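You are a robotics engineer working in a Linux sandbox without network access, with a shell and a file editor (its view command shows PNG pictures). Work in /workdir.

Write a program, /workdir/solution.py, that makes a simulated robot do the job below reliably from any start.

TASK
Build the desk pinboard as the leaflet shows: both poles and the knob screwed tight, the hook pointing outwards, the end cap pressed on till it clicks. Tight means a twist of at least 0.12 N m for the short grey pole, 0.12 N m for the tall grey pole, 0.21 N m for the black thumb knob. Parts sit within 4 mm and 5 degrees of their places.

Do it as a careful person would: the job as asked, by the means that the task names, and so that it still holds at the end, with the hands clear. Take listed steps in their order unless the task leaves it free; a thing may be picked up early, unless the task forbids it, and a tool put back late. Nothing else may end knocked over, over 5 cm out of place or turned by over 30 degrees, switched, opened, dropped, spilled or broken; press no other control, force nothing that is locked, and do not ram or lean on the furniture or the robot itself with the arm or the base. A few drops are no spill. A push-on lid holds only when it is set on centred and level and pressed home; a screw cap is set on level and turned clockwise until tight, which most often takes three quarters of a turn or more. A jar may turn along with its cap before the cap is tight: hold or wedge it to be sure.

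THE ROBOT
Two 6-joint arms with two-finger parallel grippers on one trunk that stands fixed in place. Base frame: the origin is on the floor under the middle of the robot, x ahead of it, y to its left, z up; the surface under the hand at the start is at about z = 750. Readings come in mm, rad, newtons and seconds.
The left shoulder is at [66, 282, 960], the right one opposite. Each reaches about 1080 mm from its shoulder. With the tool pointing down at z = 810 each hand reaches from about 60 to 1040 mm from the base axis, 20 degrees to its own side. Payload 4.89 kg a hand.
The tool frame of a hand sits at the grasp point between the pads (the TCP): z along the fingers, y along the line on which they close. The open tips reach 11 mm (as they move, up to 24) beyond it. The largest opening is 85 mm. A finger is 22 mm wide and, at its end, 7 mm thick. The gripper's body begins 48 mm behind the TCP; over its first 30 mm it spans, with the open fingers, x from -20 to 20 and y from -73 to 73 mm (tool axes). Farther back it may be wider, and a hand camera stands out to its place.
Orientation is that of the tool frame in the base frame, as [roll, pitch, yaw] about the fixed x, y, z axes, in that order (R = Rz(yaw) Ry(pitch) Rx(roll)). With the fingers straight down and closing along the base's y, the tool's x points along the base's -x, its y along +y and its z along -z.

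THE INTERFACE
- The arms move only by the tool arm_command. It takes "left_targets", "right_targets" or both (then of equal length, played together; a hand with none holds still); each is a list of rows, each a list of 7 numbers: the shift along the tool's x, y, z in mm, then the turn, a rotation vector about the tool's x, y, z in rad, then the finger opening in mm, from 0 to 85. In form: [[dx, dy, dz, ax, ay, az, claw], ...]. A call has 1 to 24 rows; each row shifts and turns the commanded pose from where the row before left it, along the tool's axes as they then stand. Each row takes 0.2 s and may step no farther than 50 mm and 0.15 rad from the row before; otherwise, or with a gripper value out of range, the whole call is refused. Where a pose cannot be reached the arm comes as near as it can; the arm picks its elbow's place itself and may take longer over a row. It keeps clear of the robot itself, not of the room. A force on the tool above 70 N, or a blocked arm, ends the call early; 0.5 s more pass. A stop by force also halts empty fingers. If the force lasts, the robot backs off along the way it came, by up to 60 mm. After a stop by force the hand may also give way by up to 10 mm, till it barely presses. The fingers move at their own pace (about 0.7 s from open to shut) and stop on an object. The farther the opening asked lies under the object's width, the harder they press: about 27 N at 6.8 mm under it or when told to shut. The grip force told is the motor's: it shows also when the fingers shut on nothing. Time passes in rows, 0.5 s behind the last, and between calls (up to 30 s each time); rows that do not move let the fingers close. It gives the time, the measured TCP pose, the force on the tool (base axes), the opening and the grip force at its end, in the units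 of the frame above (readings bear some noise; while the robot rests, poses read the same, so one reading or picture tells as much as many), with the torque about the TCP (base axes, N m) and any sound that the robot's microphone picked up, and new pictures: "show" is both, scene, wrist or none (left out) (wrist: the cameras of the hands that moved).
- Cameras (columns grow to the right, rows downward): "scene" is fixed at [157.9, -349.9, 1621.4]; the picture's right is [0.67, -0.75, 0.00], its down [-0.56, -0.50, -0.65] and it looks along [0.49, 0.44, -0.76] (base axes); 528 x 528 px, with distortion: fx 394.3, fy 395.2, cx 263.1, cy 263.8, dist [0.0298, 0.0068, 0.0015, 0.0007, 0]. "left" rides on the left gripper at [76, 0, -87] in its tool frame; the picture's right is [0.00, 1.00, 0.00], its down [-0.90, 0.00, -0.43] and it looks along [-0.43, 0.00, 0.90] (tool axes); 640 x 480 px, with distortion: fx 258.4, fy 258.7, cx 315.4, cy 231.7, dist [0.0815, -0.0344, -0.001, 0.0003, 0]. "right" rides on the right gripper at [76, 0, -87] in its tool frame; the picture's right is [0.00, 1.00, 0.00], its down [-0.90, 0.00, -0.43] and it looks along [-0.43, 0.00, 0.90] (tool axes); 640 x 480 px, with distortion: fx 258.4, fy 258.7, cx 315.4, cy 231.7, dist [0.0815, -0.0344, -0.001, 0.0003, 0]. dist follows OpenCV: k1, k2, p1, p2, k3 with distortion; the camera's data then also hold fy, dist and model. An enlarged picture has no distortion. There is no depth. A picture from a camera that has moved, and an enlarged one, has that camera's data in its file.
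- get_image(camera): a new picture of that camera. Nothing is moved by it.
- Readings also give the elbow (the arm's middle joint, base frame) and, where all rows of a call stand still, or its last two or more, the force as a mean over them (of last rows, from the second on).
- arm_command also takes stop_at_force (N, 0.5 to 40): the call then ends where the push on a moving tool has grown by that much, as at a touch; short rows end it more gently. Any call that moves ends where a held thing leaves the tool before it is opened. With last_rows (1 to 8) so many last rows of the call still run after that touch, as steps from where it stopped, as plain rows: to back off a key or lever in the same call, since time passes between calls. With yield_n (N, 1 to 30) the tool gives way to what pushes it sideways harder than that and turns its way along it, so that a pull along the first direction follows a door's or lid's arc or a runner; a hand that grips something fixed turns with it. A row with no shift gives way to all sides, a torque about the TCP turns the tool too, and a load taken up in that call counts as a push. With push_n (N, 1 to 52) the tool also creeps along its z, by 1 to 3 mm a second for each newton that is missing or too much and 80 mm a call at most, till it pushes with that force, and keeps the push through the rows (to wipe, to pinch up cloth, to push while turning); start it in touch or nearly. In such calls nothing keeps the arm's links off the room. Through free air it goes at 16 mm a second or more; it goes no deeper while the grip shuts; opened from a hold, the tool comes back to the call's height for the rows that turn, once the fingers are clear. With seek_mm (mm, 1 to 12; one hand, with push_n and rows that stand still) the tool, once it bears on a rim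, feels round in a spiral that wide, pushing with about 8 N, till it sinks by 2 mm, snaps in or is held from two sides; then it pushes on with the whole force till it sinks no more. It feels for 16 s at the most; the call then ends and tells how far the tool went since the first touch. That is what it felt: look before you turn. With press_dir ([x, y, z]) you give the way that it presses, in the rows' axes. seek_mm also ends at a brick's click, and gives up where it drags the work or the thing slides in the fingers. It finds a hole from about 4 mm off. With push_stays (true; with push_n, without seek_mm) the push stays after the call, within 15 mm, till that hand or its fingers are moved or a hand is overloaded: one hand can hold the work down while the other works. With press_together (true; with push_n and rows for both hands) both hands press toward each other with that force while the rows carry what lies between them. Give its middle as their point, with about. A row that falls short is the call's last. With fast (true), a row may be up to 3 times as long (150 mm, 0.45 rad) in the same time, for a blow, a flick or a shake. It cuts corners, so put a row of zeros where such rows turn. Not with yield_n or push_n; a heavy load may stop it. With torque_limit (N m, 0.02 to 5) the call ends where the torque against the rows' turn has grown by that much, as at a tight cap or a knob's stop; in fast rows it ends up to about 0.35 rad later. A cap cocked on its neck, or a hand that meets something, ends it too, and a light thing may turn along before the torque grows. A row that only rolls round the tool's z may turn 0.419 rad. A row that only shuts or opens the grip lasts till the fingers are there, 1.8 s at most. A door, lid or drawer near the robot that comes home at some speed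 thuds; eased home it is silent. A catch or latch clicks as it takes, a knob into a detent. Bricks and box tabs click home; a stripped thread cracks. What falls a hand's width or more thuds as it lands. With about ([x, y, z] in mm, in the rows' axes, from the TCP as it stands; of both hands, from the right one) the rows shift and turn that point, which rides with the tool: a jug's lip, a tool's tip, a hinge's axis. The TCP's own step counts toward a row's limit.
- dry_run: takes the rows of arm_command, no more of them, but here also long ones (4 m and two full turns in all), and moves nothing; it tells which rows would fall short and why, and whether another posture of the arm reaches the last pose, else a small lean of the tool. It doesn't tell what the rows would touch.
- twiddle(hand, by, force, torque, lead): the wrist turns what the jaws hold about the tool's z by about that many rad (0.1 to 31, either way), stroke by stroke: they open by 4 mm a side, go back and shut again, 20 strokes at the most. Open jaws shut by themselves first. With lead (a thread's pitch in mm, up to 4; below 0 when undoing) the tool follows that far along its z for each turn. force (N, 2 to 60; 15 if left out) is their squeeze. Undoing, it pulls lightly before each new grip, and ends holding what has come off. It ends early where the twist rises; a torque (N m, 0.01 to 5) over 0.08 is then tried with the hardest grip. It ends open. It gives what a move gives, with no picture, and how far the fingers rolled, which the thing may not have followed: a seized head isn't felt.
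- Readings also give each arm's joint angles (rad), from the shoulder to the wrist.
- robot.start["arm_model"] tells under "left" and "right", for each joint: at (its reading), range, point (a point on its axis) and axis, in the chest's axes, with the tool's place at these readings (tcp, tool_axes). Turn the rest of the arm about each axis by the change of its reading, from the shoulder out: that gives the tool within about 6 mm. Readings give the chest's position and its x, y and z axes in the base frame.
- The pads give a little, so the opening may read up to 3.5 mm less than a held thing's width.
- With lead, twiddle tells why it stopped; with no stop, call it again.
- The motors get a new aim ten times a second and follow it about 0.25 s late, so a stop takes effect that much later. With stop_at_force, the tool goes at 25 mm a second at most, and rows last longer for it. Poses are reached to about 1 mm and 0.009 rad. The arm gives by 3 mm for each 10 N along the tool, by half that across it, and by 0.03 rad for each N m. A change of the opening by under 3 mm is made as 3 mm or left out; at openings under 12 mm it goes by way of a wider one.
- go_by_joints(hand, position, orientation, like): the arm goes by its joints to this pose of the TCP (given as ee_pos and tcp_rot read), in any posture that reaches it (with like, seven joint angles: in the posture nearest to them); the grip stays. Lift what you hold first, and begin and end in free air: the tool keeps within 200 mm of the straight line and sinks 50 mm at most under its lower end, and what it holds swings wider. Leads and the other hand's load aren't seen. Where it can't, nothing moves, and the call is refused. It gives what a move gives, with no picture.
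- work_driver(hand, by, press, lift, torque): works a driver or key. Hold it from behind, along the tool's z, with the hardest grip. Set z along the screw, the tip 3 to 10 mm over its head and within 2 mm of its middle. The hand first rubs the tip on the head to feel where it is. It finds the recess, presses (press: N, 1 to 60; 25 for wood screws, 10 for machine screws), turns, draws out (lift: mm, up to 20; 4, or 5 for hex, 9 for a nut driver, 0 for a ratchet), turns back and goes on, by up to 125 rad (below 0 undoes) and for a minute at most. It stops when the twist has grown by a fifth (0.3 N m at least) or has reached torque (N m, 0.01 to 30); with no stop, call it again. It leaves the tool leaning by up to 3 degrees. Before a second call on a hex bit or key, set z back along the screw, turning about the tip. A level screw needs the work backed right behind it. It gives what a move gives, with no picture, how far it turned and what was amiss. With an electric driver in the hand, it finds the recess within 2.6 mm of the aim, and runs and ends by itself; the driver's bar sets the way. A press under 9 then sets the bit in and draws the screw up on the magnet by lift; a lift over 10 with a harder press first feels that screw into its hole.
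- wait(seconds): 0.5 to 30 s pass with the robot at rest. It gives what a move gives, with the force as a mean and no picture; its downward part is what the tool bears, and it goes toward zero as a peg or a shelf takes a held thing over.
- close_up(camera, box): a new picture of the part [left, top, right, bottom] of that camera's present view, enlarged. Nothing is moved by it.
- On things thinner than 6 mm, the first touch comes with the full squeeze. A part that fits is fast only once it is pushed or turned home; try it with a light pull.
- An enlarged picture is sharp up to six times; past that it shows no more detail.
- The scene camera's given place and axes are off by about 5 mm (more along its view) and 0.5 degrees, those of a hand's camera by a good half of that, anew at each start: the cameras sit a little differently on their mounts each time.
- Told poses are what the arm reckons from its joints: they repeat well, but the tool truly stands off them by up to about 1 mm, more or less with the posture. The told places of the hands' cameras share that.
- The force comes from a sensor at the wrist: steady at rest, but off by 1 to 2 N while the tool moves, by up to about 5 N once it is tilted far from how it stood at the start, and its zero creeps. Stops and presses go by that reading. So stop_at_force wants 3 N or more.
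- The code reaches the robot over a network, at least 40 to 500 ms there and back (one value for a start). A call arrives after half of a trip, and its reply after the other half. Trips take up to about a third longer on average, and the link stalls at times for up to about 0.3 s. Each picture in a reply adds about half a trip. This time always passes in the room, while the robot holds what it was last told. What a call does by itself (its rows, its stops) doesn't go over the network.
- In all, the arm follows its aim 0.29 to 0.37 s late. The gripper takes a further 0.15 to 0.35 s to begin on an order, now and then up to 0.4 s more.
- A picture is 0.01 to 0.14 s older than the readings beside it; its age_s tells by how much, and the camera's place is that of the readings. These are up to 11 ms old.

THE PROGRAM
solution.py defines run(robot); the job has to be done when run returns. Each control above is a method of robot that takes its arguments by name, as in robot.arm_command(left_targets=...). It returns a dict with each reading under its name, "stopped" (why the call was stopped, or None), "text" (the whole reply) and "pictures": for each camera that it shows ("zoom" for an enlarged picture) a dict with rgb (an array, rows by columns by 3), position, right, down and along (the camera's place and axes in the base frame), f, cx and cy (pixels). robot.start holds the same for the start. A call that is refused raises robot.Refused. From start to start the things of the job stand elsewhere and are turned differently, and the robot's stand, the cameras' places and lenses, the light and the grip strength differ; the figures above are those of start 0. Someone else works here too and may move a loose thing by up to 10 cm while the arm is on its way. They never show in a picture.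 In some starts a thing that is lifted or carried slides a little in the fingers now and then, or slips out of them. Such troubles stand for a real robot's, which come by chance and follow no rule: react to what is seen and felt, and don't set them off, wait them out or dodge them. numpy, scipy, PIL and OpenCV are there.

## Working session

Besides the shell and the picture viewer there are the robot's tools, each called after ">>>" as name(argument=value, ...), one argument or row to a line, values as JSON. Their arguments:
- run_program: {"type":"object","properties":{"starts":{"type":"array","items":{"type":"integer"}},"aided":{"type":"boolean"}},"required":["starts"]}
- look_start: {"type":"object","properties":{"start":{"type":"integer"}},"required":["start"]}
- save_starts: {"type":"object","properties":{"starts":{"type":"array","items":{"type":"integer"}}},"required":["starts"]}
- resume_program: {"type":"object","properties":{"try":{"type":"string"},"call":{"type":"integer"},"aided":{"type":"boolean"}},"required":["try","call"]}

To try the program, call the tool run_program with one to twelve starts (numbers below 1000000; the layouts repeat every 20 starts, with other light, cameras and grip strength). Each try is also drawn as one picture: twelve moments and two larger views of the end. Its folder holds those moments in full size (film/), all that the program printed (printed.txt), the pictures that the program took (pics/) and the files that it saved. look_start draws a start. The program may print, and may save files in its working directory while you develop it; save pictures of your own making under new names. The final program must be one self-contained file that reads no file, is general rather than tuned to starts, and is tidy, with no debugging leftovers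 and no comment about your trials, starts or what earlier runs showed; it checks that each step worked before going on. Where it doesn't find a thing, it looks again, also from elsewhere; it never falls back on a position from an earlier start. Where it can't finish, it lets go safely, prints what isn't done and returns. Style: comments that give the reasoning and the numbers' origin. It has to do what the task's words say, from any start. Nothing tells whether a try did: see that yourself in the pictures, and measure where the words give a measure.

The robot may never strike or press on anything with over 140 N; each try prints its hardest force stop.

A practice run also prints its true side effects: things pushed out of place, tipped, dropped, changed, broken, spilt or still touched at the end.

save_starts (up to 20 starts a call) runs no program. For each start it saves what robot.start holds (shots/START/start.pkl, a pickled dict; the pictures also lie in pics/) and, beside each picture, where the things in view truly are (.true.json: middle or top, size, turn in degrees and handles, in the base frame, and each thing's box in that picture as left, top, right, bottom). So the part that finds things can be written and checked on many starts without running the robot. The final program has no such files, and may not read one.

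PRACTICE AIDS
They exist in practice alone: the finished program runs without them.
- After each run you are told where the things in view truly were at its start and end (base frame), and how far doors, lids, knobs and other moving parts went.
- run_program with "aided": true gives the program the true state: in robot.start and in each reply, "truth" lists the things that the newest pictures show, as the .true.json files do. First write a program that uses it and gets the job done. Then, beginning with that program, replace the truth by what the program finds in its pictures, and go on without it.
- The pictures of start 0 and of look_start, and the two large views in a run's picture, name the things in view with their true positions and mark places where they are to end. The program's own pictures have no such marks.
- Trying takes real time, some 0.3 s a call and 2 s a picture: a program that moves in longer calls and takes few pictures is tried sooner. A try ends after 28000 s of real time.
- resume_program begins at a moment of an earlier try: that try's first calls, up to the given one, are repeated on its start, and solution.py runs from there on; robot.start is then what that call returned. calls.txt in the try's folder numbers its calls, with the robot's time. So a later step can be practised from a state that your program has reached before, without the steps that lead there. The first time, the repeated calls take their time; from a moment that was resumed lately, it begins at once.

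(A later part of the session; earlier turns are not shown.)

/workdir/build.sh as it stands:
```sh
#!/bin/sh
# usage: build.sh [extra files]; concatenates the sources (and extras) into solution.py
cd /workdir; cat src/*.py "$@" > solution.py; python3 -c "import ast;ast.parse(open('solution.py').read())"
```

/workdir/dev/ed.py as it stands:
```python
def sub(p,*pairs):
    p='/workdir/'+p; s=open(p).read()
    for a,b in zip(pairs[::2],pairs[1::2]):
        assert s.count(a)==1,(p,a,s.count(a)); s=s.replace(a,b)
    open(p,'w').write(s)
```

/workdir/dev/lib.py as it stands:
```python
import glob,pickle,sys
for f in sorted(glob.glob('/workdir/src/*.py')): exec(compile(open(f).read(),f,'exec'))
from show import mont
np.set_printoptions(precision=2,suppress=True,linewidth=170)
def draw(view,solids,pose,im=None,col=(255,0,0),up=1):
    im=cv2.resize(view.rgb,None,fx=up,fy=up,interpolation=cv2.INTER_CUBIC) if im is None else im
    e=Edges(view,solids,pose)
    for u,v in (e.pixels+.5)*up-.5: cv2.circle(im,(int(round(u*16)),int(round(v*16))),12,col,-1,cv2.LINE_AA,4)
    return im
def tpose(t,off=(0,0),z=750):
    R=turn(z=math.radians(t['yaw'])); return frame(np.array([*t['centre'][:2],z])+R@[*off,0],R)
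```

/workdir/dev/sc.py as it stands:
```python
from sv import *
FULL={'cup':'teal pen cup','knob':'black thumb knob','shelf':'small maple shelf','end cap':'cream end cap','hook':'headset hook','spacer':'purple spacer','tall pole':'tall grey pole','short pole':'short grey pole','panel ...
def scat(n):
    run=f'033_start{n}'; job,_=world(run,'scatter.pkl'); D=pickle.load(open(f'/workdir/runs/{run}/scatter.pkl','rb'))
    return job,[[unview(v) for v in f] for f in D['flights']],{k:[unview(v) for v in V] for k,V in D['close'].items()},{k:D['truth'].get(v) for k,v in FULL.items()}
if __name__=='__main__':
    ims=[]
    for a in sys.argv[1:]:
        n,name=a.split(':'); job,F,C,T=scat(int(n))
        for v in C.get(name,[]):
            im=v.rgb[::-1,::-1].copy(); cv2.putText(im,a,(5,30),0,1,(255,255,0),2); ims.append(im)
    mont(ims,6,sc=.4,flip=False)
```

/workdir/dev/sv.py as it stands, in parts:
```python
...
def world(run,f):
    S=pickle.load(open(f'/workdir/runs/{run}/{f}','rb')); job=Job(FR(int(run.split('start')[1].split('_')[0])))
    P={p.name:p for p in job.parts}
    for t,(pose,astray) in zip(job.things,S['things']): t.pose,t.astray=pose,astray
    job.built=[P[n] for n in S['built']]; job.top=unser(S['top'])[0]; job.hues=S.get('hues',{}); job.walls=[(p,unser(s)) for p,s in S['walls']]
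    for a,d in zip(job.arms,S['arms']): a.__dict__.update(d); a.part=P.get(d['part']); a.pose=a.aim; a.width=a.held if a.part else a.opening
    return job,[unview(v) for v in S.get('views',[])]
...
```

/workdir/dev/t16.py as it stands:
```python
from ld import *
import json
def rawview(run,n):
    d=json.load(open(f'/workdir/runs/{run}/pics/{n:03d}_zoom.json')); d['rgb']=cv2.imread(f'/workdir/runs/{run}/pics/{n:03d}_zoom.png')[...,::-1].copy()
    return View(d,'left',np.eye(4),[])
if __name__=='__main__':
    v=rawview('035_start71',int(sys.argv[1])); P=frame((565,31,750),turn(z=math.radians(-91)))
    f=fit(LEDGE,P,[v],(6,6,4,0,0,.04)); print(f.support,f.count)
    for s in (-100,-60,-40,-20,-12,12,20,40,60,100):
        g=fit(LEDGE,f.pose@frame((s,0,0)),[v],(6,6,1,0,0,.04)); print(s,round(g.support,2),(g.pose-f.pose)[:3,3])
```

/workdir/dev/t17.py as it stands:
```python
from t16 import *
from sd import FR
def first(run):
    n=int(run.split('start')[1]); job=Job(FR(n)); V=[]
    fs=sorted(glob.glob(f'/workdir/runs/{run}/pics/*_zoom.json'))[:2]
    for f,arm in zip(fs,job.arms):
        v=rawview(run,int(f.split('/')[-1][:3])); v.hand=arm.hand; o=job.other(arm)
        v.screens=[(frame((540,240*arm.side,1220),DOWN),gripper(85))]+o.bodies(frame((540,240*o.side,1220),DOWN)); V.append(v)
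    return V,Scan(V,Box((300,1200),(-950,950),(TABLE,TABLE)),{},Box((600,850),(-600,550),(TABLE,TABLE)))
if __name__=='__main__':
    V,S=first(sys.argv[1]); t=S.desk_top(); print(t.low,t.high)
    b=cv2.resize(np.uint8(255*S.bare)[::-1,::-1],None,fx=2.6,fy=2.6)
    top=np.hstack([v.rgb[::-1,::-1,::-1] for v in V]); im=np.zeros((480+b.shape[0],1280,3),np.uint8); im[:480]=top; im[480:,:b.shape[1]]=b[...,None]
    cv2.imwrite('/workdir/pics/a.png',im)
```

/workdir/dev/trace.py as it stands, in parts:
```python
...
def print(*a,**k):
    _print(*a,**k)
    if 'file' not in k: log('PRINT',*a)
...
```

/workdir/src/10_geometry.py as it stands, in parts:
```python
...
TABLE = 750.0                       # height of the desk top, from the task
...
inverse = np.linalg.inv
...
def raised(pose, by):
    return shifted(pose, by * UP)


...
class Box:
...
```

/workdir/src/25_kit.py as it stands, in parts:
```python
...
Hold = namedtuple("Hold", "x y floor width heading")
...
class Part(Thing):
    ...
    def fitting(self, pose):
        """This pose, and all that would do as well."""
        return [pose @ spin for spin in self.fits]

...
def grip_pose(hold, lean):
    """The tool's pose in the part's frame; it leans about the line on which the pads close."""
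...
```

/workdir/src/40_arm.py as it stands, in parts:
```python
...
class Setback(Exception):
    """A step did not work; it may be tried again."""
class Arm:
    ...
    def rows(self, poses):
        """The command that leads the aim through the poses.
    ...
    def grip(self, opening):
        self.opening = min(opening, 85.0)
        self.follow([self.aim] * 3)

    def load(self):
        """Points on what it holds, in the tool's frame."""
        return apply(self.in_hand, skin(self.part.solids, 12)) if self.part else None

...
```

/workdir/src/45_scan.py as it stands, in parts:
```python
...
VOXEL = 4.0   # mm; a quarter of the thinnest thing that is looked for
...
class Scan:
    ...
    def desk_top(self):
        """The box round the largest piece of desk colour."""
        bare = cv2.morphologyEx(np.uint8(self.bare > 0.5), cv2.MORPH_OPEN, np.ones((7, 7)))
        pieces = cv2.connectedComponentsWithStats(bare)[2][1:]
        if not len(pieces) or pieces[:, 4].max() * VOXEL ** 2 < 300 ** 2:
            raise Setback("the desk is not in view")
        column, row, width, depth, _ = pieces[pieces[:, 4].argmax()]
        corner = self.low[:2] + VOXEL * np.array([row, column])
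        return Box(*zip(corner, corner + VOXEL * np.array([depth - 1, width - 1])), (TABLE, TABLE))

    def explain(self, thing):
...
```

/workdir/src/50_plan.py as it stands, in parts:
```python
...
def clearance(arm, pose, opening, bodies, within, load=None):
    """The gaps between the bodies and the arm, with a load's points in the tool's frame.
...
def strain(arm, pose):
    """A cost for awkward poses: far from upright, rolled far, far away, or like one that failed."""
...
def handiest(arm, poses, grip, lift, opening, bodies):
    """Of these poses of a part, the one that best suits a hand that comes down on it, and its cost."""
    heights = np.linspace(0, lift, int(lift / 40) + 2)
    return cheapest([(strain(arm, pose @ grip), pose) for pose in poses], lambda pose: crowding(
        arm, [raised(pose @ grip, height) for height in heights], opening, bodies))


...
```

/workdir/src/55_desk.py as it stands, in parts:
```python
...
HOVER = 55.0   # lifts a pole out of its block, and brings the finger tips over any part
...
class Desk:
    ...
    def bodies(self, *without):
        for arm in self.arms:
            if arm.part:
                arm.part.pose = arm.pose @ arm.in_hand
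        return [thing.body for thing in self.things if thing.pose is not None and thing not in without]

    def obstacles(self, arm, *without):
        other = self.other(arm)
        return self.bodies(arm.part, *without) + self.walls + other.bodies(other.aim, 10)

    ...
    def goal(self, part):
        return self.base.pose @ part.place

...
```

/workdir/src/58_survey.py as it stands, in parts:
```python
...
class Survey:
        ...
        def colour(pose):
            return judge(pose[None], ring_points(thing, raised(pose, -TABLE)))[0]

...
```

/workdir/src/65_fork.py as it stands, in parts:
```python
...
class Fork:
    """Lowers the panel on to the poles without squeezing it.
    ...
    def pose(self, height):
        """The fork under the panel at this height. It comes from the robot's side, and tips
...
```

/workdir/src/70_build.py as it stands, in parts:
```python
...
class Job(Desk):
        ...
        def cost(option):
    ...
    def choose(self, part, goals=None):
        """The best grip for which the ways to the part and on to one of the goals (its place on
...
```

```bash
cd /workdir && cat > dev/t18.py <<'EOF'
from t17 import *
import os
for run in sorted(os.listdir('/workdir/runs')):
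    if run<'028': continue
    try:
        V,S=first(run)
    except Exception as e:
        print(run,'ERR',e); continue
    n=int(run.split('start')[1])%20
    bare = cv2.morphologyEx(np.uint8(S.bare > 0.5), cv2.MORPH_OPEN, np.ones((7, 7)))
    pieces = cv2.connectedComponentsWithStats(bare)[2][1:]
    pieces=pieces[np.argsort(-pieces[:,4])]
    t=S.desk_top()
    tr=json.load(open(glob.glob(f'/workdir/shots/{n}/pics/*scene.true.json')[0]))
    w=[x for x in (tr if isinstance(tr,list) else tr['things']) if 'wiper' in str(x.get('name'))]
    pos=w[0].get('middle') or w[0].get('top') if w else None
    print(run,'back/left err',None if pos is None else (t.high[:2]-[pos[0]+365,pos[1]+1065]).round(), 'front',None if pos is None else round(t.low[0]-(pos[0]-112)),[(int(math.sqrt(p[4])*4),int(S.low[0]+4*(p[1]+p[3]-1)-t.high[0]),int(S.low[1]+4*(p[0]+p[2]-1)-t.high[1])) for p in pieces[:6]],flush=True)
EOF
sed -i '1a import json' dev/t18.py; ./build.sh; cd dev && python t18.py 2>&1 | tail -50
```

```text
028_start0 back/left err None front None [(581, 0, 0), (112, 0, -24), (50, 52, -1436), (44, -84, -1512), (28, 32, -1292), (28, 60, -1364)]
028_start1 back/left err None front None [(613, 0, 0), (105, -16, -1512), (61, 156, -1520), (53, 156, -1360), (46, 20, -1408), (31, -4, -1540)]
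028_start11 back/left err None front None [(599, 0, 0), (54, 64, -1456), (37, 68, -1368), (35, -92, -1524), (34, 40, -1304), (28, -132, -1352)]
028_start13 back/left err None front None [(583, 0, 0), (88, -20, -1496), (55, 80, -1412), (51, 52, -1520), (43, -48, -336), (33, -8, -688)]
029_start1 ERR zero-size array to reduction operation maximum which has no identity
029_start2 ERR zero-size array to reduction operation maximum which has no identity
030_start1 ERR zero-size array to reduction operation maximum which has no identity
031_start0 back/left err None front None [(582, 0, 0), (116, 4, -24), (51, 52, -1436), (44, -84, -1512), (34, 60, -1356), (34, 36, -1292)]
031_start2 back/left err None front None [(597, 0, 0), (58, 160, -1432), (49, 16, -1172), (43, 12, -1444), (30, -108, -1520), (28, -140, -1340)]
031_start3 back/left err None front None [(609, 0, 0), (53, 60, -1432), (44, -80, -1508), (38, 40, -1280), (28, 0, -764), (28, -128, -1336)]
031_start4 back/left err None front None [(593, 0, 0), (127, -4, -1492), (63, 0, -360), (60, 96, -1292), (58, 88, -1124), (37, -4, -288)]
031_start6 back/left err None front None [(586, 0, 0), (53, -96, -1492), (52, 48, -1420), (35, -4, -760), (29, -464, -432), (28, 52, -1352)]
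031_start8 back/left err None front None [(604, 0, 0), (72, -52, -1512), (57, 188, -1396), (51, 40, -1428), (44, 188, -1552), (42, 20, -1544)]
032_start0 back/left err None front None [(582, 0, 0), (116, 4, -24), (51, 52, -1436), (44, -84, -1512), (34, 60, -1356), (34, 36, -1292)]
032_start10 back/left err None front None [(601, 0, 0), (51, 52, -1436), (48, -84, -1504), (29, -16, -752), (28, -136, -1336), (28, 32, -1296)]
032_start12 back/left err None front None [(608, 0, 0), (57, 68, -1428), (48, -88, -1496), (35, 68, -1348), (31, 4, -852), (29, -140, -1324)]
032_start4 back/left err None front None [(593, 0, 0), (127, -4, -1492), (63, 0, -360), (60, 96, -1292), (58, 88, -1124), (37, -4, -288)]
032_start5 back/left err None front None [(605, 0, 0), (53, 52, -1432), (41, -92, -1504), (34, 28, -1284), (29, -136, -1332), (29, 52, -1356)]
032_start7 back/left err None front None [(585, 0, 0), (55, 4, -284), (52, -72, -1492), (33, -20, -752), (24, 32, -1528)]
033_start41 back/left err None front None [(612, 0, 0), (114, 0, -1496), (62, 160, -1496), (47, 20, -1120), (46, 24, -1392), (42, 152, -1368)]
033_start42 back/left err None front None [(593, 0, 0), (59, 156, -1412), (47, 12, -1164), (47, 12, -1432), (37, -104, -1508)]
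033_start43 back/left err None front None [(611, 0, 0), (50, -80, -1508), (47, 48, -1432), (29, -4, -764), (28, -136, -1336), (24, 12, -1540)]
033_start45 back/left err None front None [(593, 0, 0), (53, 52, -1432), (42, -92, -1504), (38, 32, -1280), (34, 56, -1352), (31, -24, -852)]
033_start46 back/left err None front None [(591, 0, 0), (57, 68, -1448), (40, -100, -1516), (38, 72, -1364), (28, 0, -772)]
033_start49 back/left err None front None [(598, 0, 0), (52, 48, -1452), (39, -104, -1520), (34, 28, -1304), (31, -24, -892)]
033_start53 back/left err None front None [(588, 0, 0), (88, -32, -1500), (53, 64, -1420), (49, 40, -1528), (46, -44, -336), (31, -12, -700)]
033_start55 back/left err None front None [(589, 0, 0), (122, 4, -1488), (88, -4, -4), (53, 76, -1288), (50, 52, -1500), (47, 80, -1112)]
033_start56 back/left err None front None [(563, 0, 0), (118, -4, -1504), (46, 72, -1276), (28, 68, -1176)]
033_start57 back/left err None front None [(605, 0, 0), (53, 60, -1436), (40, -88, -1508), (34, 36, -1284), (28, -132, -1336), (28, 60, -1360)]
033_start58 back/left err None front None [(600, 0, 0), (118, -8, -1504), (66, -8, -284), (64, -4, -376), (51, 40, -1520), (49, 60, -1416)]
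033_start59 back/left err None front None [(600, 0, 0), (110, -4, -1504), (56, 188, -1536), (51, 44, -1408), (42, 20, -1524), (28, -136, -1336)]
034_start60 back/left err None front None [(580, 0, 0), (50, 48, -1436), (40, -96, -1508), (28, -140, -1336)]
034_start61 back/left err None front None [(616, 0, 0), (106, -16, -1500), (65, 156, -1508), (48, 156, -1368), (47, 20, -1396), (31, -4, -1528)]
034_start62 back/left err None front None [(595, 0, 0), (60, 164, -1416), (45, 16, -1436), (44, 16, -1172), (37, -100, -1512)]
034_start63 back/left err None front None [(608, 0, 0), (48, 44, -1436), (44, -92, -1504), (31, 0, -768)]
034_start64 back/left err None front None [(592, 0, 0), (123, -4, -1496), (62, 0, -360), (61, 92, -1124), (59, 80, -1268), (49, 4, -280)]
034_start65 back/left err None front None [(589, 0, 0), (53, 56, -1432), (42, -88, -1508), (29, -20, -852), (28, 32, -1292)]
035_start66 back/left err None front None [(589, 0, 0), (54, -84, -1488), (54, 56, -1420), (36, 64, -1340), (28, 16, -1524), (28, -144, -1324)]
035_start67 back/left err None front None [(589, 0, 0), (57, -72, -1496), (50, -12, -284), (33, -28, -752), (27, 36, -1536)]
035_start68 back/left err None front None [(602, 0, 0), (76, -56, -1500), (48, 28, -1416), (47, 188, -1540), (45, 172, -1416), (36, 4, -1540)]
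035_start69 back/left err None front None [(590, 0, 0), (50, 44, -1424), (47, -88, -1500), (29, 24, -1280), (28, 52, -1356), (22, 4, -1532)]
035_start70 back/left err None front None [(593, 0, 0), (54, 56, -1428), (45, -84, -1500), (37, 36, -1280), (32, 60, -1352), (29, -132, -1328)]
035_start71 back/left err None front None [(596, 0, 0), (50, 48, -1432), (43, -88, -1508), (28, -136, -1336)]
036_start73 back/left err None front None [(585, 0, 0), (90, -28, -1488), (55, 68, -1404), (49, 40, -1512), (46, -48, -332), (28, -228, 0)]
036_start74 back/left err None front None [(580, 0, 0), (59, 4, -296), (52, 52, -1436), (48, -84, -1504), (34, 32, -1288), (28, -136, -1336)]
036_start75 back/left err None front None [(589, 0, 0), (121, -8, -1500), (91, 0, -16), (50, 60, -1288), (48, 40, -1516), (46, 48, -1408)]
036_start76 back/left err None front None [(441, 0, 0), (354, -4, 408), (125, -8, -1084), (57, 80, -712), (57, 96, -888), (45, -36, 160)]
036_start77 back/left err None front None [(603, 0, 0), (49, 48, -1432), (40, -92, -1504), (28, -136, -1332)]
036_start91 back/left err None front None [(596, 0, 0), (55, 60, -1440), (40, -92, -1512), (38, 36, -1284), (34, 60, -1356), (28, -136, -1340)]
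```

```bash
cd /workdir && PYTHONPATH=dev python - <<'EOF'
from ed import sub
sub('src/45_scan.py','''        """The box round the largest piece of desk colour."""
        bare = cv2.morphologyEx(np.uint8(self.bare > 0.5), cv2.MORPH_OPEN, np.ones((7, 7)))
        pieces = cv2.connectedComponentsWithStats(bare)[2][1:]
        if not len(pieces) or pieces[:, 4].max() * VOXEL ** 2 < 300 ** 2:
            raise Setback("the desk is not in view")
        column, row, width, depth, _ = pieces[pieces[:, 4].argmax()]
        corner = self.low[:2] + VOXEL * np.array([row, column])
        return Box(*zip(corner, corner + VOXEL * np.array([depth - 1, width - 1])), (TABLE, TABLE))
''','''        """The box round the large pieces of desk colour; the leaflets' pictures give pieces of up to 70 mm."""
        bare = cv2.morphologyEx(np.uint8(self.bare > 0.5), cv2.MORPH_OPEN, np.ones((7, 7)))
        pieces = cv2.connectedComponents(bare)[1]
        large = np.bincount(pieces.ravel()) * VOXEL ** 2 > 100 ** 2
        places = self.low[:2] + VOXEL * np.argwhere(large[pieces] & (bare > 0))
        if len(places) * VOXEL ** 2 < 300 ** 2:
            raise Setback("the desk is not in view")
        return Box(*zip(places.min(0), places.max(0)), (TABLE, TABLE))
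''')
EOF
./build.sh; cd dev; python t17.py 036_start76; python t17.py 036_start75; cd ..; W=220 sh dev/lg.sh 036_start91 '===== panel' | head -90
```

```text
[ 548. -970.  750.] [1028.  674.  750.]
[ 496. -970.  750.] [972. 678. 750.]
===== panel t762
 choose panel: left w12 grip [-32. 0. 114.] lean 10 roll 1.23 at [663. 296. 756.] (1.9s)
 fit v96 panel_loose_part sup 0.72 n42 shift [0. 0.1 0.1] r[-0.1 0.2 0.]
 [shut] t775 p[671.3 265.4 869.6] F[0.5 0.4 1.2] T[0.09 0.11 0.] w8.6 
 lookouts right [-197. -342. 223.] [-342. -197. 223.] (0.6s)
 fit v97 panel_rough_board sup 0.80 n717 shift [-0.9 0.9 0.5] r[-0.2 -0. -0.2]
 fit v97 panel_exact_board sup 0.80 n559 shift [-0. -0.1 0.] r[-0. 0. -0.]
 fit v99 panel_rough_board sup 0.76 n820 shift [-0.9 1.5 0.1] r[-0.1 0.2 0.]
 fit v99 panel_exact_board sup 0.75 n564 shift [-0. -0. -0.] r[-0. 0. -0.1]
 guesses 0.13/-368/z-3 0.18/-344/z-27 0.19/-299/z-44 0.88/876/z-17 0.88/877/z-17 0.88/876/z-17
 fit v101 panel_sight_part sup 0.88 n1839 shift [9.2 0. 0.8] r[0.1 -8.8 -0.7]
 SIGHT panel [-37. -0.7 196.7] r[-0.4 21.7 0.7]
 fit v105 panel_rough_board sup 0.76 n736 shift [-1.3 1.4 0.2] r[-0.1 0.1 0.1]
 fit v105 panel_exact_board sup 0.72 n460 shift [-0.1 -0.1 -0.2] r[-0. 0. -0.1]
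 fit v107 panel_rough_board sup 0.88 n548 shift [-1. 0.7 -0.] r[-0.2 -0.1 -0.1]
 fit v107 panel_exact_board sup 0.92 n365 shift [-0.1 -0.1 -0.1] r[-0. -0. -0.]
 guesses 0.90/710/z1 0.90/714/z1 0.45/67/z-7
 fit v109 panel_sight_part sup 0.90 n1420 shift [6.6 0.3 -13.6] r[-0.6 -0.2 0.7]
 SIGHT panel [-13.5 -2.7 207.] r[-0.8 7. -0.9]
 fit v113 panel_rough_board sup 0.85 n589 shift [-1.3 0.6 0.6] r[-0.2 -0. -0.1]
 fit v113 panel_exact_board sup 0.89 n404 shift [-0.1 -0.1 -0.] r[-0. -0. -0.]
 fit v115 panel_rough_board sup 0.74 n757 shift [-1.6 1.1 0.5] r[-0.2 0.1 -0.]
 fit v115 panel_exact_board sup 0.72 n487 shift [-0. -0. -0.1] r[-0. 0. -0.1]
 guesses 0.89/694/z0 0.89/697/z0 0.62/312/z-2
 fit v117 panel_sight_part sup 0.89 n1421 shift [5.6 -0.7 -13.2] r[-0.4 -0.1 0.1]
 SIGHT panel [-13.5 -2.3 206.5] r[-1.1 6.5 -1.2]
 fit v121 panel_rough_board sup 0.73 n800 shift [-1.5 1.1 0.6] r[-0.2 0.1 -0.]
 fit v121 panel_exact_board sup 0.72 n512 shift [-0. -0. -0.] r[-0. 0. -0.1]
 fit v123 panel_rough_board sup 0.85 n615 shift [-1.2 0.5 0.7] r[-0.2 -0. -0.2]
 fit v123 panel_exact_board sup 0.86 n446 shift [-0.1 -0.1 -0.] r[-0. 0. -0.]
 guesses 0.73/471/z-0 0.72/451/z-0 0.71/434/z-1
 fit v125 panel_sight_part sup 0.73 n1420 shift [0.7 0. 0.5] r[-0.5 0.1 -0.4]
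 SIGHT panel [-12.1 -4.6 206.9] r[-2. 6.3 -1.2]
 [left n9 {6} miss10.8] t825 p[650.9 -54.3 1092.6] F[1.9 0.6 -3.5] T[-0.12 -0.41 -0.48] w9.4 rel [8.7 -3.2 200.] r[-3.4 4.5 -3.] STOP6
 fit v129 panel_rough_board sup 0.79 n68 shift [-1.3 1. 1.2] r[-0. 0. -0.]
 fit v129 panel_exact_board sup 0.80 n69 shift [-0. -0. 0.] r[-0. 0. -0.]
 fit v130 panel_rings_part sup 0.57 n106 shift [-0. -0.3 1.3] r[0. -0.1 0.2]
 RINGS h175 shift[0. 0.] [-0.01 -0.26 1.26] [-0.01 -1.41 0.75] 0.57 w13.0
 fit v131 panel_rough_board sup 0.87 n519 shift [-1. 1.9 1.] r[-0. -0.1 -0.3]
 fit v131 panel_exact_board sup 0.84 n176 shift [-0.1 -0.2 -0.4] r[-0. 0. 0.]
 fit v132 panel_rings_part sup 0.31 n116 shift [0.2 0.1 2.9] r[0. 0.5 1.9]
 RINGS h149 shift[0. 0.] [0.15 0.14 2.86] [0.32 -8.94 5.43] 0.31 w13.3
 fit v133 panel_rough_board sup 0.87 n676 shift [-1. 1.5 0.8] r[-0. -0.1 -0.1]
 fit v133 panel_exact_board sup 0.88 n177 shift [-0.2 -0.1 -0.4] r[0. 0. -0.1]
 fit v134 panel_rings_part sup 0.46 n98 shift [-0.2 -0.1 -3.7] r[0. 2.3 -0.1]
 RINGS h132 shift[0. 0.] [-0.19 -0.12 -3.71] [0.03 0.22 7.19] 0.46 w13.3
 fit v135 panel_rough_board sup 0.87 n527 shift [-1. 1.9 1.] r[-0. -0.1 -0.2]
 fit v135 panel_exact_board sup 0.88 n179 shift [-0.1 0.1 -0.3] r[-0. 0. -0.1]
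 fit v136 panel_rings_part sup 0.24 n146 shift [0. -0. -2.8] r[0. -0.6 5.2]
 RINGS h149 shift[0. 0.] [0.05 -0.04 -2.84] [1.19 -24.66 -5.73] 0.24 w12.2
 fit v137 panel_rough_board sup 0.84 n677 shift [-0.8 1.7 1.] r[0. -0.1 -0.1]
 fit v137 panel_exact_board sup 0.91 n165 shift [-0.2 -0.1 -0.4] r[0. 0. -0.]
 fit v138 panel_rings_part sup 0.25 n140 shift [0.1 0.4 -9.7] r[-0. -2.2 -0.2]
 RINGS h132 shift[0. 0.] [0.06 0.44 -9.72] [0.26 1.52 -20.1] 0.25 w12.2
 fit v139 panel_rough_board sup 0.87 n540 shift [-0.9 1.9 1.1] r[-0. -0.2 -0.3]
 fit v139 panel_exact_board sup 0.87 n185 shift [-0.1 0.2 -0.3] r[-0. 0. -0.1]
 fit v140 panel_rings_part sup 0.07 n112 shift [0.1 0.1 -0.8] r[-0.1 -0.4 2.5]
 RINGS h149 shift[0. 0.] [0.08 0.1 -0.79] [0.35 -11.85 -2.49] 0.07 w13.0
 fit v141 panel_rough_board sup 0.85 n678 shift [-0.8 1.9 0.9] r[-0. -0.2 -0.1]
 fit v141 panel_exact_board sup 0.90 n165 shift [-0.3 -0. -0.4] r[0. 0. -0.1]
 fit v142 panel_rings_part sup 0.16 n146 shift [0.1 0.1 -8.] r[-0.1 -3.9 -0.1]
 RINGS h132 shift[0. 0.] [0.06 0.14 -7.97] [0.68 0.38 -26.23] 0.16 w13.0
 fit v143 panel_rough_board sup 0.85 n540 shift [-0.9 2. 1.1] r[-0.1 -0.2 -0.3]
 fit v143 panel_exact_board sup 0.89 n184 shift [-0.1 0.3 -0.3] r[-0. 0. -0.1]
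 fit v144 panel_rings_part sup 0.09 n112 shift [0. 0. -0.5] r[-0.1 -0.3 2.5]
 RINGS h149 shift[0. 0.] [0.01 0.03 -0.47] [0.28 -11.91 -2.07] 0.09 w13.0
 fit v145 panel_rough_board sup 0.85 n682 shift [-1. 1.7 0.8] r[-0. -0.2 -0.]
 fit v145 panel_exact_board sup 0.90 n177 shift [-0.2 -0. -0.4] r[0. 0. -0.1]
 fit v146 panel_rings_part sup 0.16 n145 shift [0.2 0.1 -9.6] r[-0. -2.8 0.1]
 RINGS h132 shift[0. 0.] [0.17 0.13 -9.6] [0.5 -0.15 -22.91] 0.16 w13.0
 fit v147 panel_rough_board sup 0.85 n537 shift [-0.9 2.3 0.7] r[-0.1 -0.2 -0.3]
 fit v147 panel_exact_board sup 0.87 n182 shift [-0.1 0.3 -0.4] r[-0. 0. -0.1]
 fit v148 panel_rings_part sup 0.08 n113 shift [0.1 0.1 -0.4] r[-0.1 -0.2 3.]
 RINGS h149 shift[0. 0.] [0.11 0.12 -0.43] [0.5 -14.2 -1.54] 0.08 w13.0
 fit v149 panel_rough_board sup 0.85 n681 shift [-1. 1.7 1.] r[-0. -0.1 -0.1]
 fit v149 panel_exact_board sup 0.87 n168 shift [-0.2 -0. -0.4] r[0. 0. -0.1]
 fit v150 panel_rings_part sup 0.21 n147 shift [0.2 0.1 -8.5] r[-0.1 -3.4 0.1]
 RINGS h132 shift[0. 0.] [0.17 0.06 -8.49] [0.64 -0.25 -24.44] 0.21 w13.0
 [left n3 {} miss3.6] t908 p[649.8 -54.5 1096.6] F[0.7 2.2 3.1] T[0.13 -0.27 -0.15] w10.1 
 [shut] t908 p[649.8 -54.5 1096.6] F[0.7 2.2 3.1] T[0.13 -0.27 -0.15] w10.1 
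PRINT Setback: a ring of the panel does not go over its pole
 w [8.36 -1.4 202.78] F[0.2 1.4 -1.2] T[-0.05 -0.29 -0.29]
 [left n22 {} miss231.6] t918 p[514.3 172.7 1159.6] F[-0.5 -0.9 0.1] T[0.15 -0.03 0.] w0.0 rel [168.5 134.8 266.8] r[-14.3 31. 21.6] STOP stopped in row 12 (left hand): the held thing left the tool; the commanded pose is
PRINT Setback: the panel has slipped out of its grip
 w [168.53 134.58 266.86] F[-0.7 -0.5 0.4] T[0.07 -0.07 -0.01]
SURVEY v151 8s missing: ['panel'] 
 lookouts left [-161. 161. 132.] [-114. -198. 132.] (0.7s)
 fit v160 panel_make_out_part sup 0.42 n334 shift [0.1 -0.7 0.1] r[1.1 0. 0.1]
 MADE panel lead [670. 170. 811.] t1 -> [681. 174. 822.] t14 sup 0.42 ev 7 rival 12 mouth sunk False (2s)
 lookouts left [-220. 59. 132.] [135. 135. 184.] (0.7s)
```

```bash
cd /workdir && for r in runs/03[1-6]*; do echo "$r: $(grep -h 'choose panel' $r/log.txt 2>/dev/null | cut -c16-75 | head -1) | $(grep -h 'SIGHT panel' $r/log.txt 2>/dev/null | sed -e 's/  */ /g; s/\[ /[/g; s/ \]/]/g; s/SIGHT panel//' | tr '\n' ' ' | cut -c1-200)"; done | grep -v ':  | $'; cat dev/sc7.py | head -40; cat dev/ld.py dev/sd.py | head -60
```

```text
runs/031_start0:  left w12 grip [-32.   0. 114.] lean 10 roll -1.60 at [776.  |   [0.2 1.6 212.1] r[0.1 -0.4 -0.1]   [-0. -0.8 213.2] r[0.1 0.2 0.] 
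runs/031_start2:  left w12 grip [-32.   0. 114.] lean 10 roll -1.51 at [700.  |   [-2.8 -1.4 210.8] r[0. 1.2 -0.6]   [0.5 0.2 212.5] r[-0. 0.1 -0.6]   [0.1 -0.7 212.5] r[-0.1 0.1 -0.6]   [0.1 -0.8 212.5] r[-0.1 0.1 -0.6] 
runs/031_start3:  left w12 grip [-32.   0. 114.] lean 10 roll -1.41 at [749.  |   [-0.4 1.7 211.6] r[0. -0.2 -0.2] 
runs/031_start4:  left w12 grip [-32.   0. 114.] lean 10 roll -1.39 at [931.  |   [-2. 0.1 210.3] r[0.3 2.7 -0.2]   [-0.6 1.4 212.6] r[0.4 -0.2 -0.2]   [-0.3 0.7 213.] r[0.3 -0.1 -0.2] 
runs/031_start6:  left w12 grip [-32.   0. 114.] lean 10 roll 1.27 at [853. 3 |   [-1.1 0.3 212.5] r[0.4 -0.1 -0.1]   [0.2 0.9 212.1] r[0.3 -0.1 -0.] 
runs/031_start8:  left w12 grip [-32.   0. 114.] lean 10 roll 1.47 at [707. 4 |   [0. -1.2 212.4] r[-0.6 0.3 -0.3]   [-0.9 -0.1 212.4] r[-0.2 0.2 -0.3] 
runs/032_start0:  left w12 grip [-32.   0. 114.] lean 10 roll -1.60 at [776.  |   [-0.2 0.7 211.2] r[0.3 -0.2 -1.2]   [0.3 2.8 212.1] r[0.6 0.1 -0.4]   [-0.2 -1. 212.6] r[-0.2 0.4 -0.1]   [-0.5 0.5 212.1] r[0.2 0.1 -0.2] 
runs/032_start10:  left w12 grip [-32.   0. 114.] lean 10 roll -1.25 at [773.  |   [-4.7 -0.3 213.3] r[-0.2 0.1 0.1] 
runs/032_start12:  left w12 grip [-32.   0. 114.] lean 10 roll -1.54 at [804.  |   [-0.2 1.9 213.1] r[0.1 0.3 0.6]   [0.3 2.7 210.9] r[0. -0.5 -1.]   [-0.5 0.8 212.7] r[0.2 0.1 -0.] 
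runs/032_start4:  left w12 grip [-32.   0. 114.] lean 10 roll -1.39 at [931.  |   [-2.1 -1.8 210.1] r[0.1 2.8 0.1]   [-0.6 -0.4 212.7] r[-0.1 -0.1 0.6]   [-0.1 -0.2 212.1] r[-0.2 -0. 0.2] 
runs/032_start5:  left w12 grip [-32.   0. 114.] lean 10 roll -1.51 at [829.  |   [-2.1 0.2 212.4] r[0.3 0.1 0.1] 
runs/032_start7:  left w12 grip [-32.   0. 114.] lean 10 roll -1.54 at [922.  |   [-1.3 1.8 207.2] r[0.4 3.7 0.6]   [-1. -0.1 212.5] r[-0.1 0.3 0.1] 
runs/033_start42:  left w12 grip [-32.   0. 114.] lean 10 roll -1.52 at [700.  | 
runs/033_start43:  left w12 grip [-32.   0. 114.] lean 10 roll -1.42 at [747.  | 
runs/033_start53:  left w12 grip [-30.   0. 112.] lean 0 roll -1.38 at [860. 4 | 
runs/033_start59:  left w12 grip [-30.   0. 112.] lean 0 roll -1.59 at [646. 4 | 
runs/034_start60:  left w12 grip [-32.   0. 114.] lean 10 roll -1.60 at [774.  |   [-0.8 -1.2 211.3] r[0.2 0. -0.6]   [-1.3 -0.6 213.] r[-0.4 0.7 0.1]   [-0.5 -0.1 212.4] r[-0.2 0.3 0.1]   [-0.4 0. 212.4] r[-0.2 0.3 0.1] 
runs/034_start61:  left w12 grip [-32.   0. 114.] lean 10 roll -1.19 at [557.  |   [1.5 0.1 212.7] r[-0.5 -0.2 0.4]   [-0.2 1.3 212.] r[0.1 -0.1 0.4]   [-0.4 2.1 212.2] r[0.1 -0.1 -0.5]   [0.2 -0.1 212.3] r[0.1 0. -0.] 
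runs/034_start62:  left w12 grip [-32.   0. 114.] lean 10 roll -1.52 at [698.  |   [-2.4 0.4 212.] r[0.2 -0.1 -0.6]   [0.2 -0.6 213.] r[0.2 -0. -0.] 
runs/034_start63:  left w12 grip [-32.   0. 114.] lean 10 roll -1.41 at [748.  |   [-0.6 2.6 212.] r[0. 0.2 -0.5]   [-0.1 0.6 212.4] r[-0. 0.3 -0.1]   [2.4 -0.2 212.8] r[0.1 -0.1 0.4]   [0.1 0.5 212.2] r[0.2 -0. -0.1] 
runs/034_start64:  left w12 grip [-32.   0. 114.] lean 10 roll -1.39 at [931.  |   [1.8 -0.3 213.3] r[-0.1 -0.7 0.1]   [0.8 0.3 213.2] r[-0.1 -0.2 0.1] 
runs/035_start67:  left w12 grip [-32.   0. 114.] lean 10 roll -1.54 at [922.  |   [0.4 1.3 212.2] r[0.3 -0.7 -1.9]   [-0. -2.9 213.9] r[-0.4 0.3 0.5]   [-0.1 -1.9 213.9] r[0.1 0.2 0.8]   [0.7 -0.6 212.4] r[0.1 -0.2 -0.1] 
runs/035_start68:  left w12 grip [-32.   0. 114.] lean 10 roll 1.48 at [707. 4 |   [0.9 -1. 212.] r[0. -0.5 0.5]   [-0. -0. 212.6] r[0.1 0.1 0.] 
runs/035_start69:  left w12 grip [-32.   0. 114.] lean 10 roll -1.45 at [817.  |   [-0.4 0.1 211.8] r[0.3 -0.2 0.2]   [-0.4 -0. 212.3] r[0.3 -0.2 0.2]   [0.2 0.9 212.8] r[0.3 -0.1 0.1] 
runs/035_start70:  left w12 grip [-32.   0. 114.] lean 10 roll 1.69 at [771. 3 |   [1.8 1.2 212.6] r[-1.2 0.2 -0.7]   [-0.2 -0.9 212.] r[-0.1 0.1 -0.2] 
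runs/036_start73:  left w12 grip [-32.   0. 114.] lean 10 roll -1.44 at [860.  |   [-0.4 -0. 212.] r[-0. -0. -0.7]   [-1.2 0.6 212.5] r[-0.1 0.5 0.2]   [-1.2 -0.4 212.6] r[-0. 0.3 -0.3] 
runs/036_start74:  left w12 grip [-32.   0. 114.] lean 10 roll 1.63 at [809. 3 |   [1.2 -0.9 212.8] r[-0.1 -0.6 -1.]   [0. -0. 212.4] r[0. -0.2 -0.1] 
runs/036_start75:  left w12 grip [-32.   0. 114.] lean 10 roll -1.45 at [807.  |   [0.3 0.4 212.7] r[-0.2 -0.2 0.3] 
runs/036_start77:  left w12 grip [-32.   0. 114.] lean 10 roll -1.52 at [762.  |   [-0. -0.6 212.4] r[-0.1 0.4 0.4]   [-0.9 -0.3 212.9] r[-0.3 0.4 0.5]   [0.6 -0.2 213.] r[0. -0.3 -0.1] 
runs/036_start91:  left w12 grip [-32.   0. 114.] lean 10 roll 1.23 at [663. 2 |   [-37. -0.7 196.7] r[-0.4 21.7 0.7]   [-13.5 -2.7 207.] r[-0.8 7. -0.9]   [-13.5 -2.3 206.5] r[-1.1 6.5 -1.2]   [-12.1 -4.6 206.9] r[-2. 6.3 -1.2] 
# feasibility of recovery for scattered parts: each on its own, with the others at their original places / built
from sc import *
def tilt(P): return math.degrees(math.acos(np.clip(P[2,2],-1,1)))
def d(c): return f"{c.arm.hand[0]} w{c.width:.0f} take{180-tilt(c.pose@c.grip):.0f} put{180-tilt(c.goal@c.grip):.0f} ->{c.goal[:3,3].round()} t{tilt(c.goal):.0f}"
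for n in map(int,sys.argv[1:]):
    job,F,C,T=scat(n); made=pickle.load(open(f'/tmp/made{n}.pkl','rb')); job.surveyor.scan=Scan(F[0],job.top,job.hues)
    for a in job.arms: a.aim=a.pose=a.home
    old=[p.pose for p in job.parts]
    for k,p in enumerate(job.parts):
        if p.name not in made or p.solids in (PANEL,LEDGE): continue
        for q,o in zip(job.parts,old): q.pose=o
        job.built=job.parts[:k]
        for q in job.built: q.pose=job.goal(q)
        p.pose=made[p.name]; t0=time.time(); out=[]
        if p.solids is SPACER: p.pose=max([p.pose,p.upended(p.pose)],key=lambda P:P[2,2])
        if job.sunk(p,p.pose):
            job.built=[]
            for q,o in zip(job.parts,old): q.pose=o if q is not p else p.pose
            out.append('(bare)')
        head=f'{n} {p.name} t{tilt(p.pose):.0f} rel{(inverse(job.base.pose)@p.pose@frame(p.middle))[:3,3].round()}'
        def take(part,goals):
            c=job.choose(part,goals); out.append(d(c)); return c
        def put_down(c,goals): p.pose=raised(c.goal,-LEEWAY)
        job.take,job.put_down=take,put_down; job.surveyor.examine=lambda *a:True
        if not p.fallen() or len(sys.argv)>2 and 0: continue
        try:
            job.stand_up(p); c=job.choose(p); out.append('FINAL '+(d(c) if c else 'NONE'))
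        except Setback as e: out.append('FAIL')
        print(head,' | '.join(out),f'{time.time()-t0:.0f}s',flush=True)
from lib import *
def unser(L):
    out=[]
    for n,d in L:
        o=object.__new__(globals()[n]); o.__dict__.update(d); out.append(o)
    return out
def load(run,n):
    f=glob.glob(f'/workdir/runs/{run}/f{n:03d}_*.pkl')[0]; d=pickle.load(open(f,'rb'))
    vs=[]
    for v in d['views']:
        o=object.__new__(View); o.rgb=cv2.imdecode(v['png'],-1); o.f=v['f']; o.centre=v['centre']; o.told=v['told']; o.pose=v['pose']; o.screens=[(p,unser(s)) for p,s in v['screens']]; o._slopes={}
        vs.append(o)
    d['views']=vs; d['solids']=unser(d['solids']); d['fit']=Fit(*d['fit']); return d
def ps(P): return f"{P[:3,3]} r{np.degrees(rotvec(P[:3,:3]))}"
from lib import *
CAM=frame((76,0,-87),np.array([[0,1,0],[-.902,0,-.431],[-.431,0,.902]]).T)
class FR:
    def __init__(s,n): s.start=pickle.load(open(f'/workdir/shots/{n%20}/start.pkl','rb'))
def mk(rgb,f,centre,told,mount,screens):
    o=object.__new__(View); o.rgb=rgb; o.f=f; o.centre=centre; o.told=told; o.pose=told@mount; o.screens=screens; o._slopes={}; return o
def data(s,cal=True):
    if s>=20:
        D=pickle.load(open(f'/workdir/runs/027_start{s}/data.pkl','rb')); A={h:Arm(FR(s),h) for h in('left','right')}
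        f=lambda d:mk(cv2.imdecode(d['png'],-1),d['f'],d['centre'],d['told'],D['cal'][d['hand']] if cal else np.eye(4),[(d['tool'],gripper(85))]+A['left' if d['hand']=='right' else 'right'].bodies(d['other']))
        return [f(d) for d in D['first']],[f(d) for d in D['stations']],D['truth']
    D=pickle.load(open(f'/workdir/runs/005_start{s}/data.pkl','rb')); T=D['truth']; M={h:np.eye(4) for h in('left','right')}
    if cal:
        for h in M: M[h],Q,e=calibrate(LEDGE,tpose(T['pen ledge'],(0,26)),[View(z,np.eye(4)) for z,_ in D['cal'][h]],np.eye(4))
    vs=[View(z,M[h]) for h,z in D['survey']]
    for v in vs: v.screens=[(v.told@inverse(CAM),gripper(85))]
    return None,vs,T
ALL=list(range(10))+list(range(30,39))
```

```bash
cd /workdir && cat > dev/t19.py <<'EOF'
from sv import *
import os
seen=set()
for run in sorted(os.listdir('/workdir/runs'),reverse=True):
    if run<'031' or not os.path.exists(f'/workdir/runs/{run}/state_ledge.pkl'): continue
    n=int(run.split('start')[1])%20
    if n in seen: continue
    try: job,_=world(run,'state_ledge.pkl')
    except Exception as e: continue
    seen.add(n)
    for a in job.arms: a.aim=a.pose=a.home
    job.built=job.parts[:3]
    for q in job.built: q.pose=job.goal(q)
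    p=job.parts[3]; out=[]
    for x in (-30,-10,0):
        p.holds=[Hold(x,0,88,12,s) for s in (0,math.pi)]
        c=job.choose(p)
        if c is None: out.append('NONE'); continue
        b=job.obstacles(c.arm,p)
        out.append(f"{c.arm.hand[0]} gx{c.grip[0,3]:.0f} lean{math.degrees(math.acos(min(1,-c.grip[2,2]))):.0f} fork{Fork(job,c.arm,p,c.goal).cost(c.grip):.2f} put{handiest(c.arm,[c.goal],c.grip,p.over,24,b)[0]:.2f} take{handiest(c.arm,[c.pose],c.grip,HOVER,34,b)[0]:.2f} gl{(inverse(job.base.pose)@c.goal@c.grip)[0,3]:.0f}")
    print(n,' | '.join(out),flush=True)
EOF
cd dev && python t19.py
```

```text
11 l gx-32 lean10 fork0.73 put0.60 take0.55 gl-32 | l gx-12 lean10 fork0.92 put0.60 take0.54 gl-12 | l gx0 lean0 forkinf put0.50 take0.45 gl0
17 l gx-32 lean10 fork1.56 put0.61 take0.61 gl-32 | l gx-12 lean10 fork1.75 put0.61 take0.61 gl-12 | l gx0 lean0 forkinf put0.51 take0.50 gl0
15 l gx-32 lean10 fork1.56 put0.60 take0.63 gl-32 | l gx-12 lean10 fork1.75 put0.60 take0.62 gl-12 | l gx0 lean0 forkinf put0.50 take0.51 gl0
14 l gx-32 lean10 fork1.56 put0.60 take0.64 gl-32 | l gx-12 lean10 fork1.75 put0.60 take0.64 gl-12 | l gx0 lean0 forkinf put0.49 take0.53 gl0
13 l gx-32 lean10 fork1.56 put0.61 take0.65 gl-32 | l gx-12 lean10 fork1.75 put0.61 take0.65 gl-12 | l gx0 lean0 forkinf put0.50 take0.54 gl0
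10 l gx-32 lean10 fork0.73 put0.56 take0.63 gl-32 | l gx-12 lean10 fork0.92 put0.55 take0.59 gl-12 | l gx0 lean0 forkinf put0.45 take0.50 gl0
9 l gx-32 lean10 fork1.56 put0.59 take0.63 gl-32 | l gx-12 lean10 fork1.75 put0.59 take0.63 gl-12 | l gx0 lean0 forkinf put0.48 take0.52 gl0
8 l gx-32 lean10 fork0.73 put0.54 take0.58 gl-32 | l gx-12 lean10 fork0.92 put0.54 take0.58 gl-12 | l gx0 lean0 forkinf put0.44 take0.48 gl0
7 l gx-32 lean10 fork1.56 put0.63 take0.69 gl-32 | l gx-12 lean10 fork1.75 put0.63 take0.69 gl-12 | l gx0 lean0 forkinf put0.53 take0.58 gl0
6 l gx-32 lean10 fork1.56 put0.66 take0.64 gl-32 | l gx-12 lean10 fork1.75 put0.67 take0.64 gl-12 | l gx0 lean0 forkinf put0.51 take0.54 gl0
5 l gx-32 lean10 fork1.56 put0.58 take0.65 gl-32 | l gx-12 lean10 fork1.75 put0.59 take0.64 gl-12 | l gx0 lean0 forkinf put0.48 take0.53 gl0
4 l gx-32 lean10 fork1.56 put0.63 take0.68 gl-32 | l gx-12 lean10 fork1.75 put0.63 take0.68 gl-12 | l gx0 lean0 forkinf put0.52 take0.57 gl-0
3 l gx-32 lean10 fork1.56 put0.59 take0.59 gl-32 | l gx-12 lean10 fork1.75 put0.60 take0.59 gl-12 | l gx0 lean0 forkinf put0.49 take0.48 gl0
2 l gx-32 lean10 fork1.56 put0.55 take0.58 gl-32 | l gx-12 lean10 fork1.75 put0.55 take0.58 gl-12 | l gx0 lean0 forkinf put0.44 take0.46 gl0
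1 l gx-32 lean10 fork1.56 put0.54 take0.48 gl-32 | l gx-12 lean10 fork1.75 put0.54 take0.47 gl-12 | l gx0 lean0 forkinf put0.43 take0.36 gl-0
0 l gx-32 lean10 fork1.56 put0.60 take0.63 gl-32 | l gx-12 lean10 fork1.75 put0.60 take0.62 gl-12 | l gx0 lean0 forkinf put0.50 take0.51 gl0
12 l gx-32 lean10 fork1.56 put0.63 take0.64 gl-32 | l gx-12 lean10 fork1.75 put0.63 take0.63 gl-12 | l gx0 lean0 forkinf put0.52 take0.52 gl0
```

```bash
cd /workdir && cat > dev/t20.py <<'EOF'
from sv import *
for run in ('036_start91','036_start77'):
    job,_=world(run,'state_ledge.pkl')
    for a in job.arms: a.aim=a.pose=a.home
    job.built=job.parts[:3]
    for q in job.built: q.pose=job.goal(q)
    p=job.parts[3]; arm=job.arms[0]
    for x in (-30,-10,-5,0):
        out=[]
        for side in (0,math.pi):
            for lean in (-20,-10,0,10,20):
                g=grip_pose(Hold(x,0,88,12,side),math.radians(lean))
                best=[]
                for end in p.fitting(job.goal(p)):
                    if strain(arm,end@g)<math.inf: best.append(Fork(job,arm,p,end).cost(g))
                out.append(f'{min(best+[99]):.2f}')
        print(run,x,out)
EOF
cd dev && python t20.py
```

```text
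036_start91 -30 ['0.56', '0.73', '99.00', '0.99', '0.98', '0.98', '0.99', '99.00', '0.73', '0.56']
036_start91 -10 ['99.00', '0.92', '99.00', '99.00', '99.00', '99.00', '99.00', '99.00', '0.92', '99.00']
036_start91 -5 ['99.00', '99.00', '99.00', '1.00', '1.00', '1.00', '1.00', '99.00', '99.00', '99.00']
036_start91 0 ['99.00', '99.00', '99.00', '99.00', '99.00', '99.00', '99.00', '99.00', '99.00', '99.00']
036_start77 -30 ['1.39', '1.56', '99.00', '1.83', '1.82', '1.82', '1.83', '99.00', '1.56', '1.39']
036_start77 -10 ['99.00', '1.75', '99.00', '99.00', '99.00', '99.00', '99.00', '99.00', '1.75', '99.00']
036_start77 -5 ['99.00', '99.00', '99.00', '1.84', '1.84', '1.84', '1.84', '99.00', '99.00', '99.00']
036_start77 0 ['99.00', '99.00', '99.00', '99.00', '99.00', '99.00', '99.00', '99.00', '99.00', '99.00']
```

```bash
cd /workdir && cat > dev/t21.py <<'EOF'
from sv import *
run='036_start77'
job,_=world(run,'state_ledge.pkl')
for a in job.arms: a.aim=a.pose=a.home
job.built=job.parts[:3]
for q in job.built: q.pose=job.goal(q)
p=job.parts[3]; arm=job.arms[0]; print('widths',[a.width for a in job.arms])
for x,lean in ((-30,-10),(-30,0),(-10,-10),(0,0),(0,10),(0,-10),(0,20),(0,-20),(0,30),(0,-30)):
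    g=grip_pose(Hold(x,0,88,12,0),math.radians(lean))
    for end in p.fitting(job.goal(p)):
        if strain(arm,end@g)==math.inf: continue
        F=Fork(job,arm,p,end)
        for w in (85,13):
            arm.width=w; rows=[]
            for h in np.linspace(F.height,F.LOWEST,7):
                r=[clearance(F.arm,F.pose(h),85,b,30.).min() for b in (arm.bodies(raised(end@g,h),10)[:1],arm.bodies(raised(end@g,h),10)[1:],job.bodies(p))]
                rows.append(r)
            print(x,lean,'board x of tcp',(inverse(job.base.pose)@end@g)[0,3].round(),'w',w,np.array(rows).T.round().tolist()[:2],np.array(rows)[:,2].min().round(1))
EOF
cd dev && python t21.py
```

```text
widths [85.0, 85.0]
-30 -10 board x of tcp -32.0 w 85 [[30.0, 30.0, 30.0, 29.0, 20.0, 10.0, 2.0], [30.0, 30.0, 30.0, 30.0, 30.0, 30.0, 30.0]] 1.0
-30 -10 board x of tcp -32.0 w 13 [[30.0, 30.0, 30.0, 30.0, 30.0, 24.0, 16.0], [30.0, 30.0, 30.0, 30.0, 30.0, 30.0, 30.0]] 1.0
-30 0 board x of tcp -30.0 w 85 [[30.0, 30.0, 30.0, 27.0, 18.0, 8.0, -1.0], [30.0, 30.0, 30.0, 30.0, 30.0, 30.0, 30.0]] 1.0
-30 0 board x of tcp -30.0 w 13 [[30.0, 30.0, 30.0, 30.0, 30.0, 23.0, 14.0], [30.0, 30.0, 30.0, 30.0, 30.0, 30.0, 30.0]] 1.0
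-10 -10 board x of tcp -12.0 w 85 [[30.0, 30.0, 30.0, 27.0, 18.0, 9.0, 1.0], [30.0, 30.0, 30.0, 30.0, 30.0, 30.0, 30.0]] 1.0
-10 -10 board x of tcp -12.0 w 13 [[30.0, 30.0, 30.0, 30.0, 30.0, 23.0, 15.0], [30.0, 30.0, 30.0, 30.0, 30.0, 30.0, 30.0]] 1.0
0 0 board x of tcp 0.0 w 85 [[30.0, 30.0, 30.0, 27.0, 18.0, 8.0, -1.0], [30.0, 30.0, 30.0, 30.0, 30.0, 30.0, 30.0]] 1.0
0 0 board x of tcp 0.0 w 13 [[30.0, 30.0, 30.0, 30.0, 30.0, 23.0, 14.0], [30.0, 30.0, 30.0, 30.0, 30.0, 30.0, 30.0]] 1.0
0 10 board x of tcp 2.0 w 85 [[30.0, 30.0, 30.0, 27.0, 18.0, 9.0, -0.0], [30.0, 30.0, 30.0, 30.0, 30.0, 30.0, 30.0]] 1.0
0 10 board x of tcp 2.0 w 13 [[30.0, 30.0, 30.0, 30.0, 30.0, 23.0, 15.0], [30.0, 30.0, 30.0, 30.0, 30.0, 30.0, 30.0]] 1.0
0 -10 board x of tcp -2.0 w 85 [[30.0, 30.0, 30.0, 27.0, 18.0, 8.0, -1.0], [30.0, 30.0, 30.0, 30.0, 30.0, 30.0, 30.0]] 1.0
0 -10 board x of tcp -2.0 w 13 [[30.0, 30.0, 30.0, 30.0, 30.0, 23.0, 15.0], [30.0, 30.0, 30.0, 30.0, 30.0, 30.0, 30.0]] 1.0
0 20 board x of tcp 4.0 w 85 [[30.0, 30.0, 30.0, 26.0, 17.0, 8.0, -1.0], [30.0, 30.0, 30.0, 30.0, 30.0, 30.0, 30.0]] 1.0
0 20 board x of tcp 4.0 w 13 [[30.0, 30.0, 30.0, 30.0, 30.0, 23.0, 15.0], [30.0, 30.0, 30.0, 30.0, 30.0, 30.0, 30.0]] 1.0
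0 -20 board x of tcp -4.0 w 85 [[30.0, 30.0, 30.0, 26.0, 17.0, 8.0, -1.0], [30.0, 30.0, 30.0, 30.0, 30.0, 30.0, 30.0]] 1.0
0 -20 board x of tcp -4.0 w 13 [[30.0, 30.0, 30.0, 30.0, 30.0, 23.0, 15.0], [30.0, 30.0, 30.0, 30.0, 30.0, 30.0, 30.0]] 1.0
0 30 board x of tcp 6.0 w 85 [[30.0, 30.0, 30.0, 25.0, 16.0, 8.0, -2.0], [30.0, 30.0, 30.0, 30.0, 30.0, 30.0, 30.0]] 1.0
0 30 board x of tcp 6.0 w 13 [[30.0, 30.0, 30.0, 30.0, 30.0, 23.0, 15.0], [30.0, 30.0, 30.0, 30.0, 30.0, 30.0, 30.0]] 1.0
0 -30 board x of tcp -6.0 w 85 [[30.0, 30.0, 30.0, 25.0, 16.0, 8.0, -2.0], [30.0, 30.0, 30.0, 30.0, 30.0, 30.0, 30.0]] 1.0
0 -30 board x of tcp -6.0 w 13 [[30.0, 30.0, 30.0, 30.0, 30.0, 23.0, 14.0], [30.0, 30.0, 30.0, 30.0, 30.0, 30.0, 30.0]] 1.0
```

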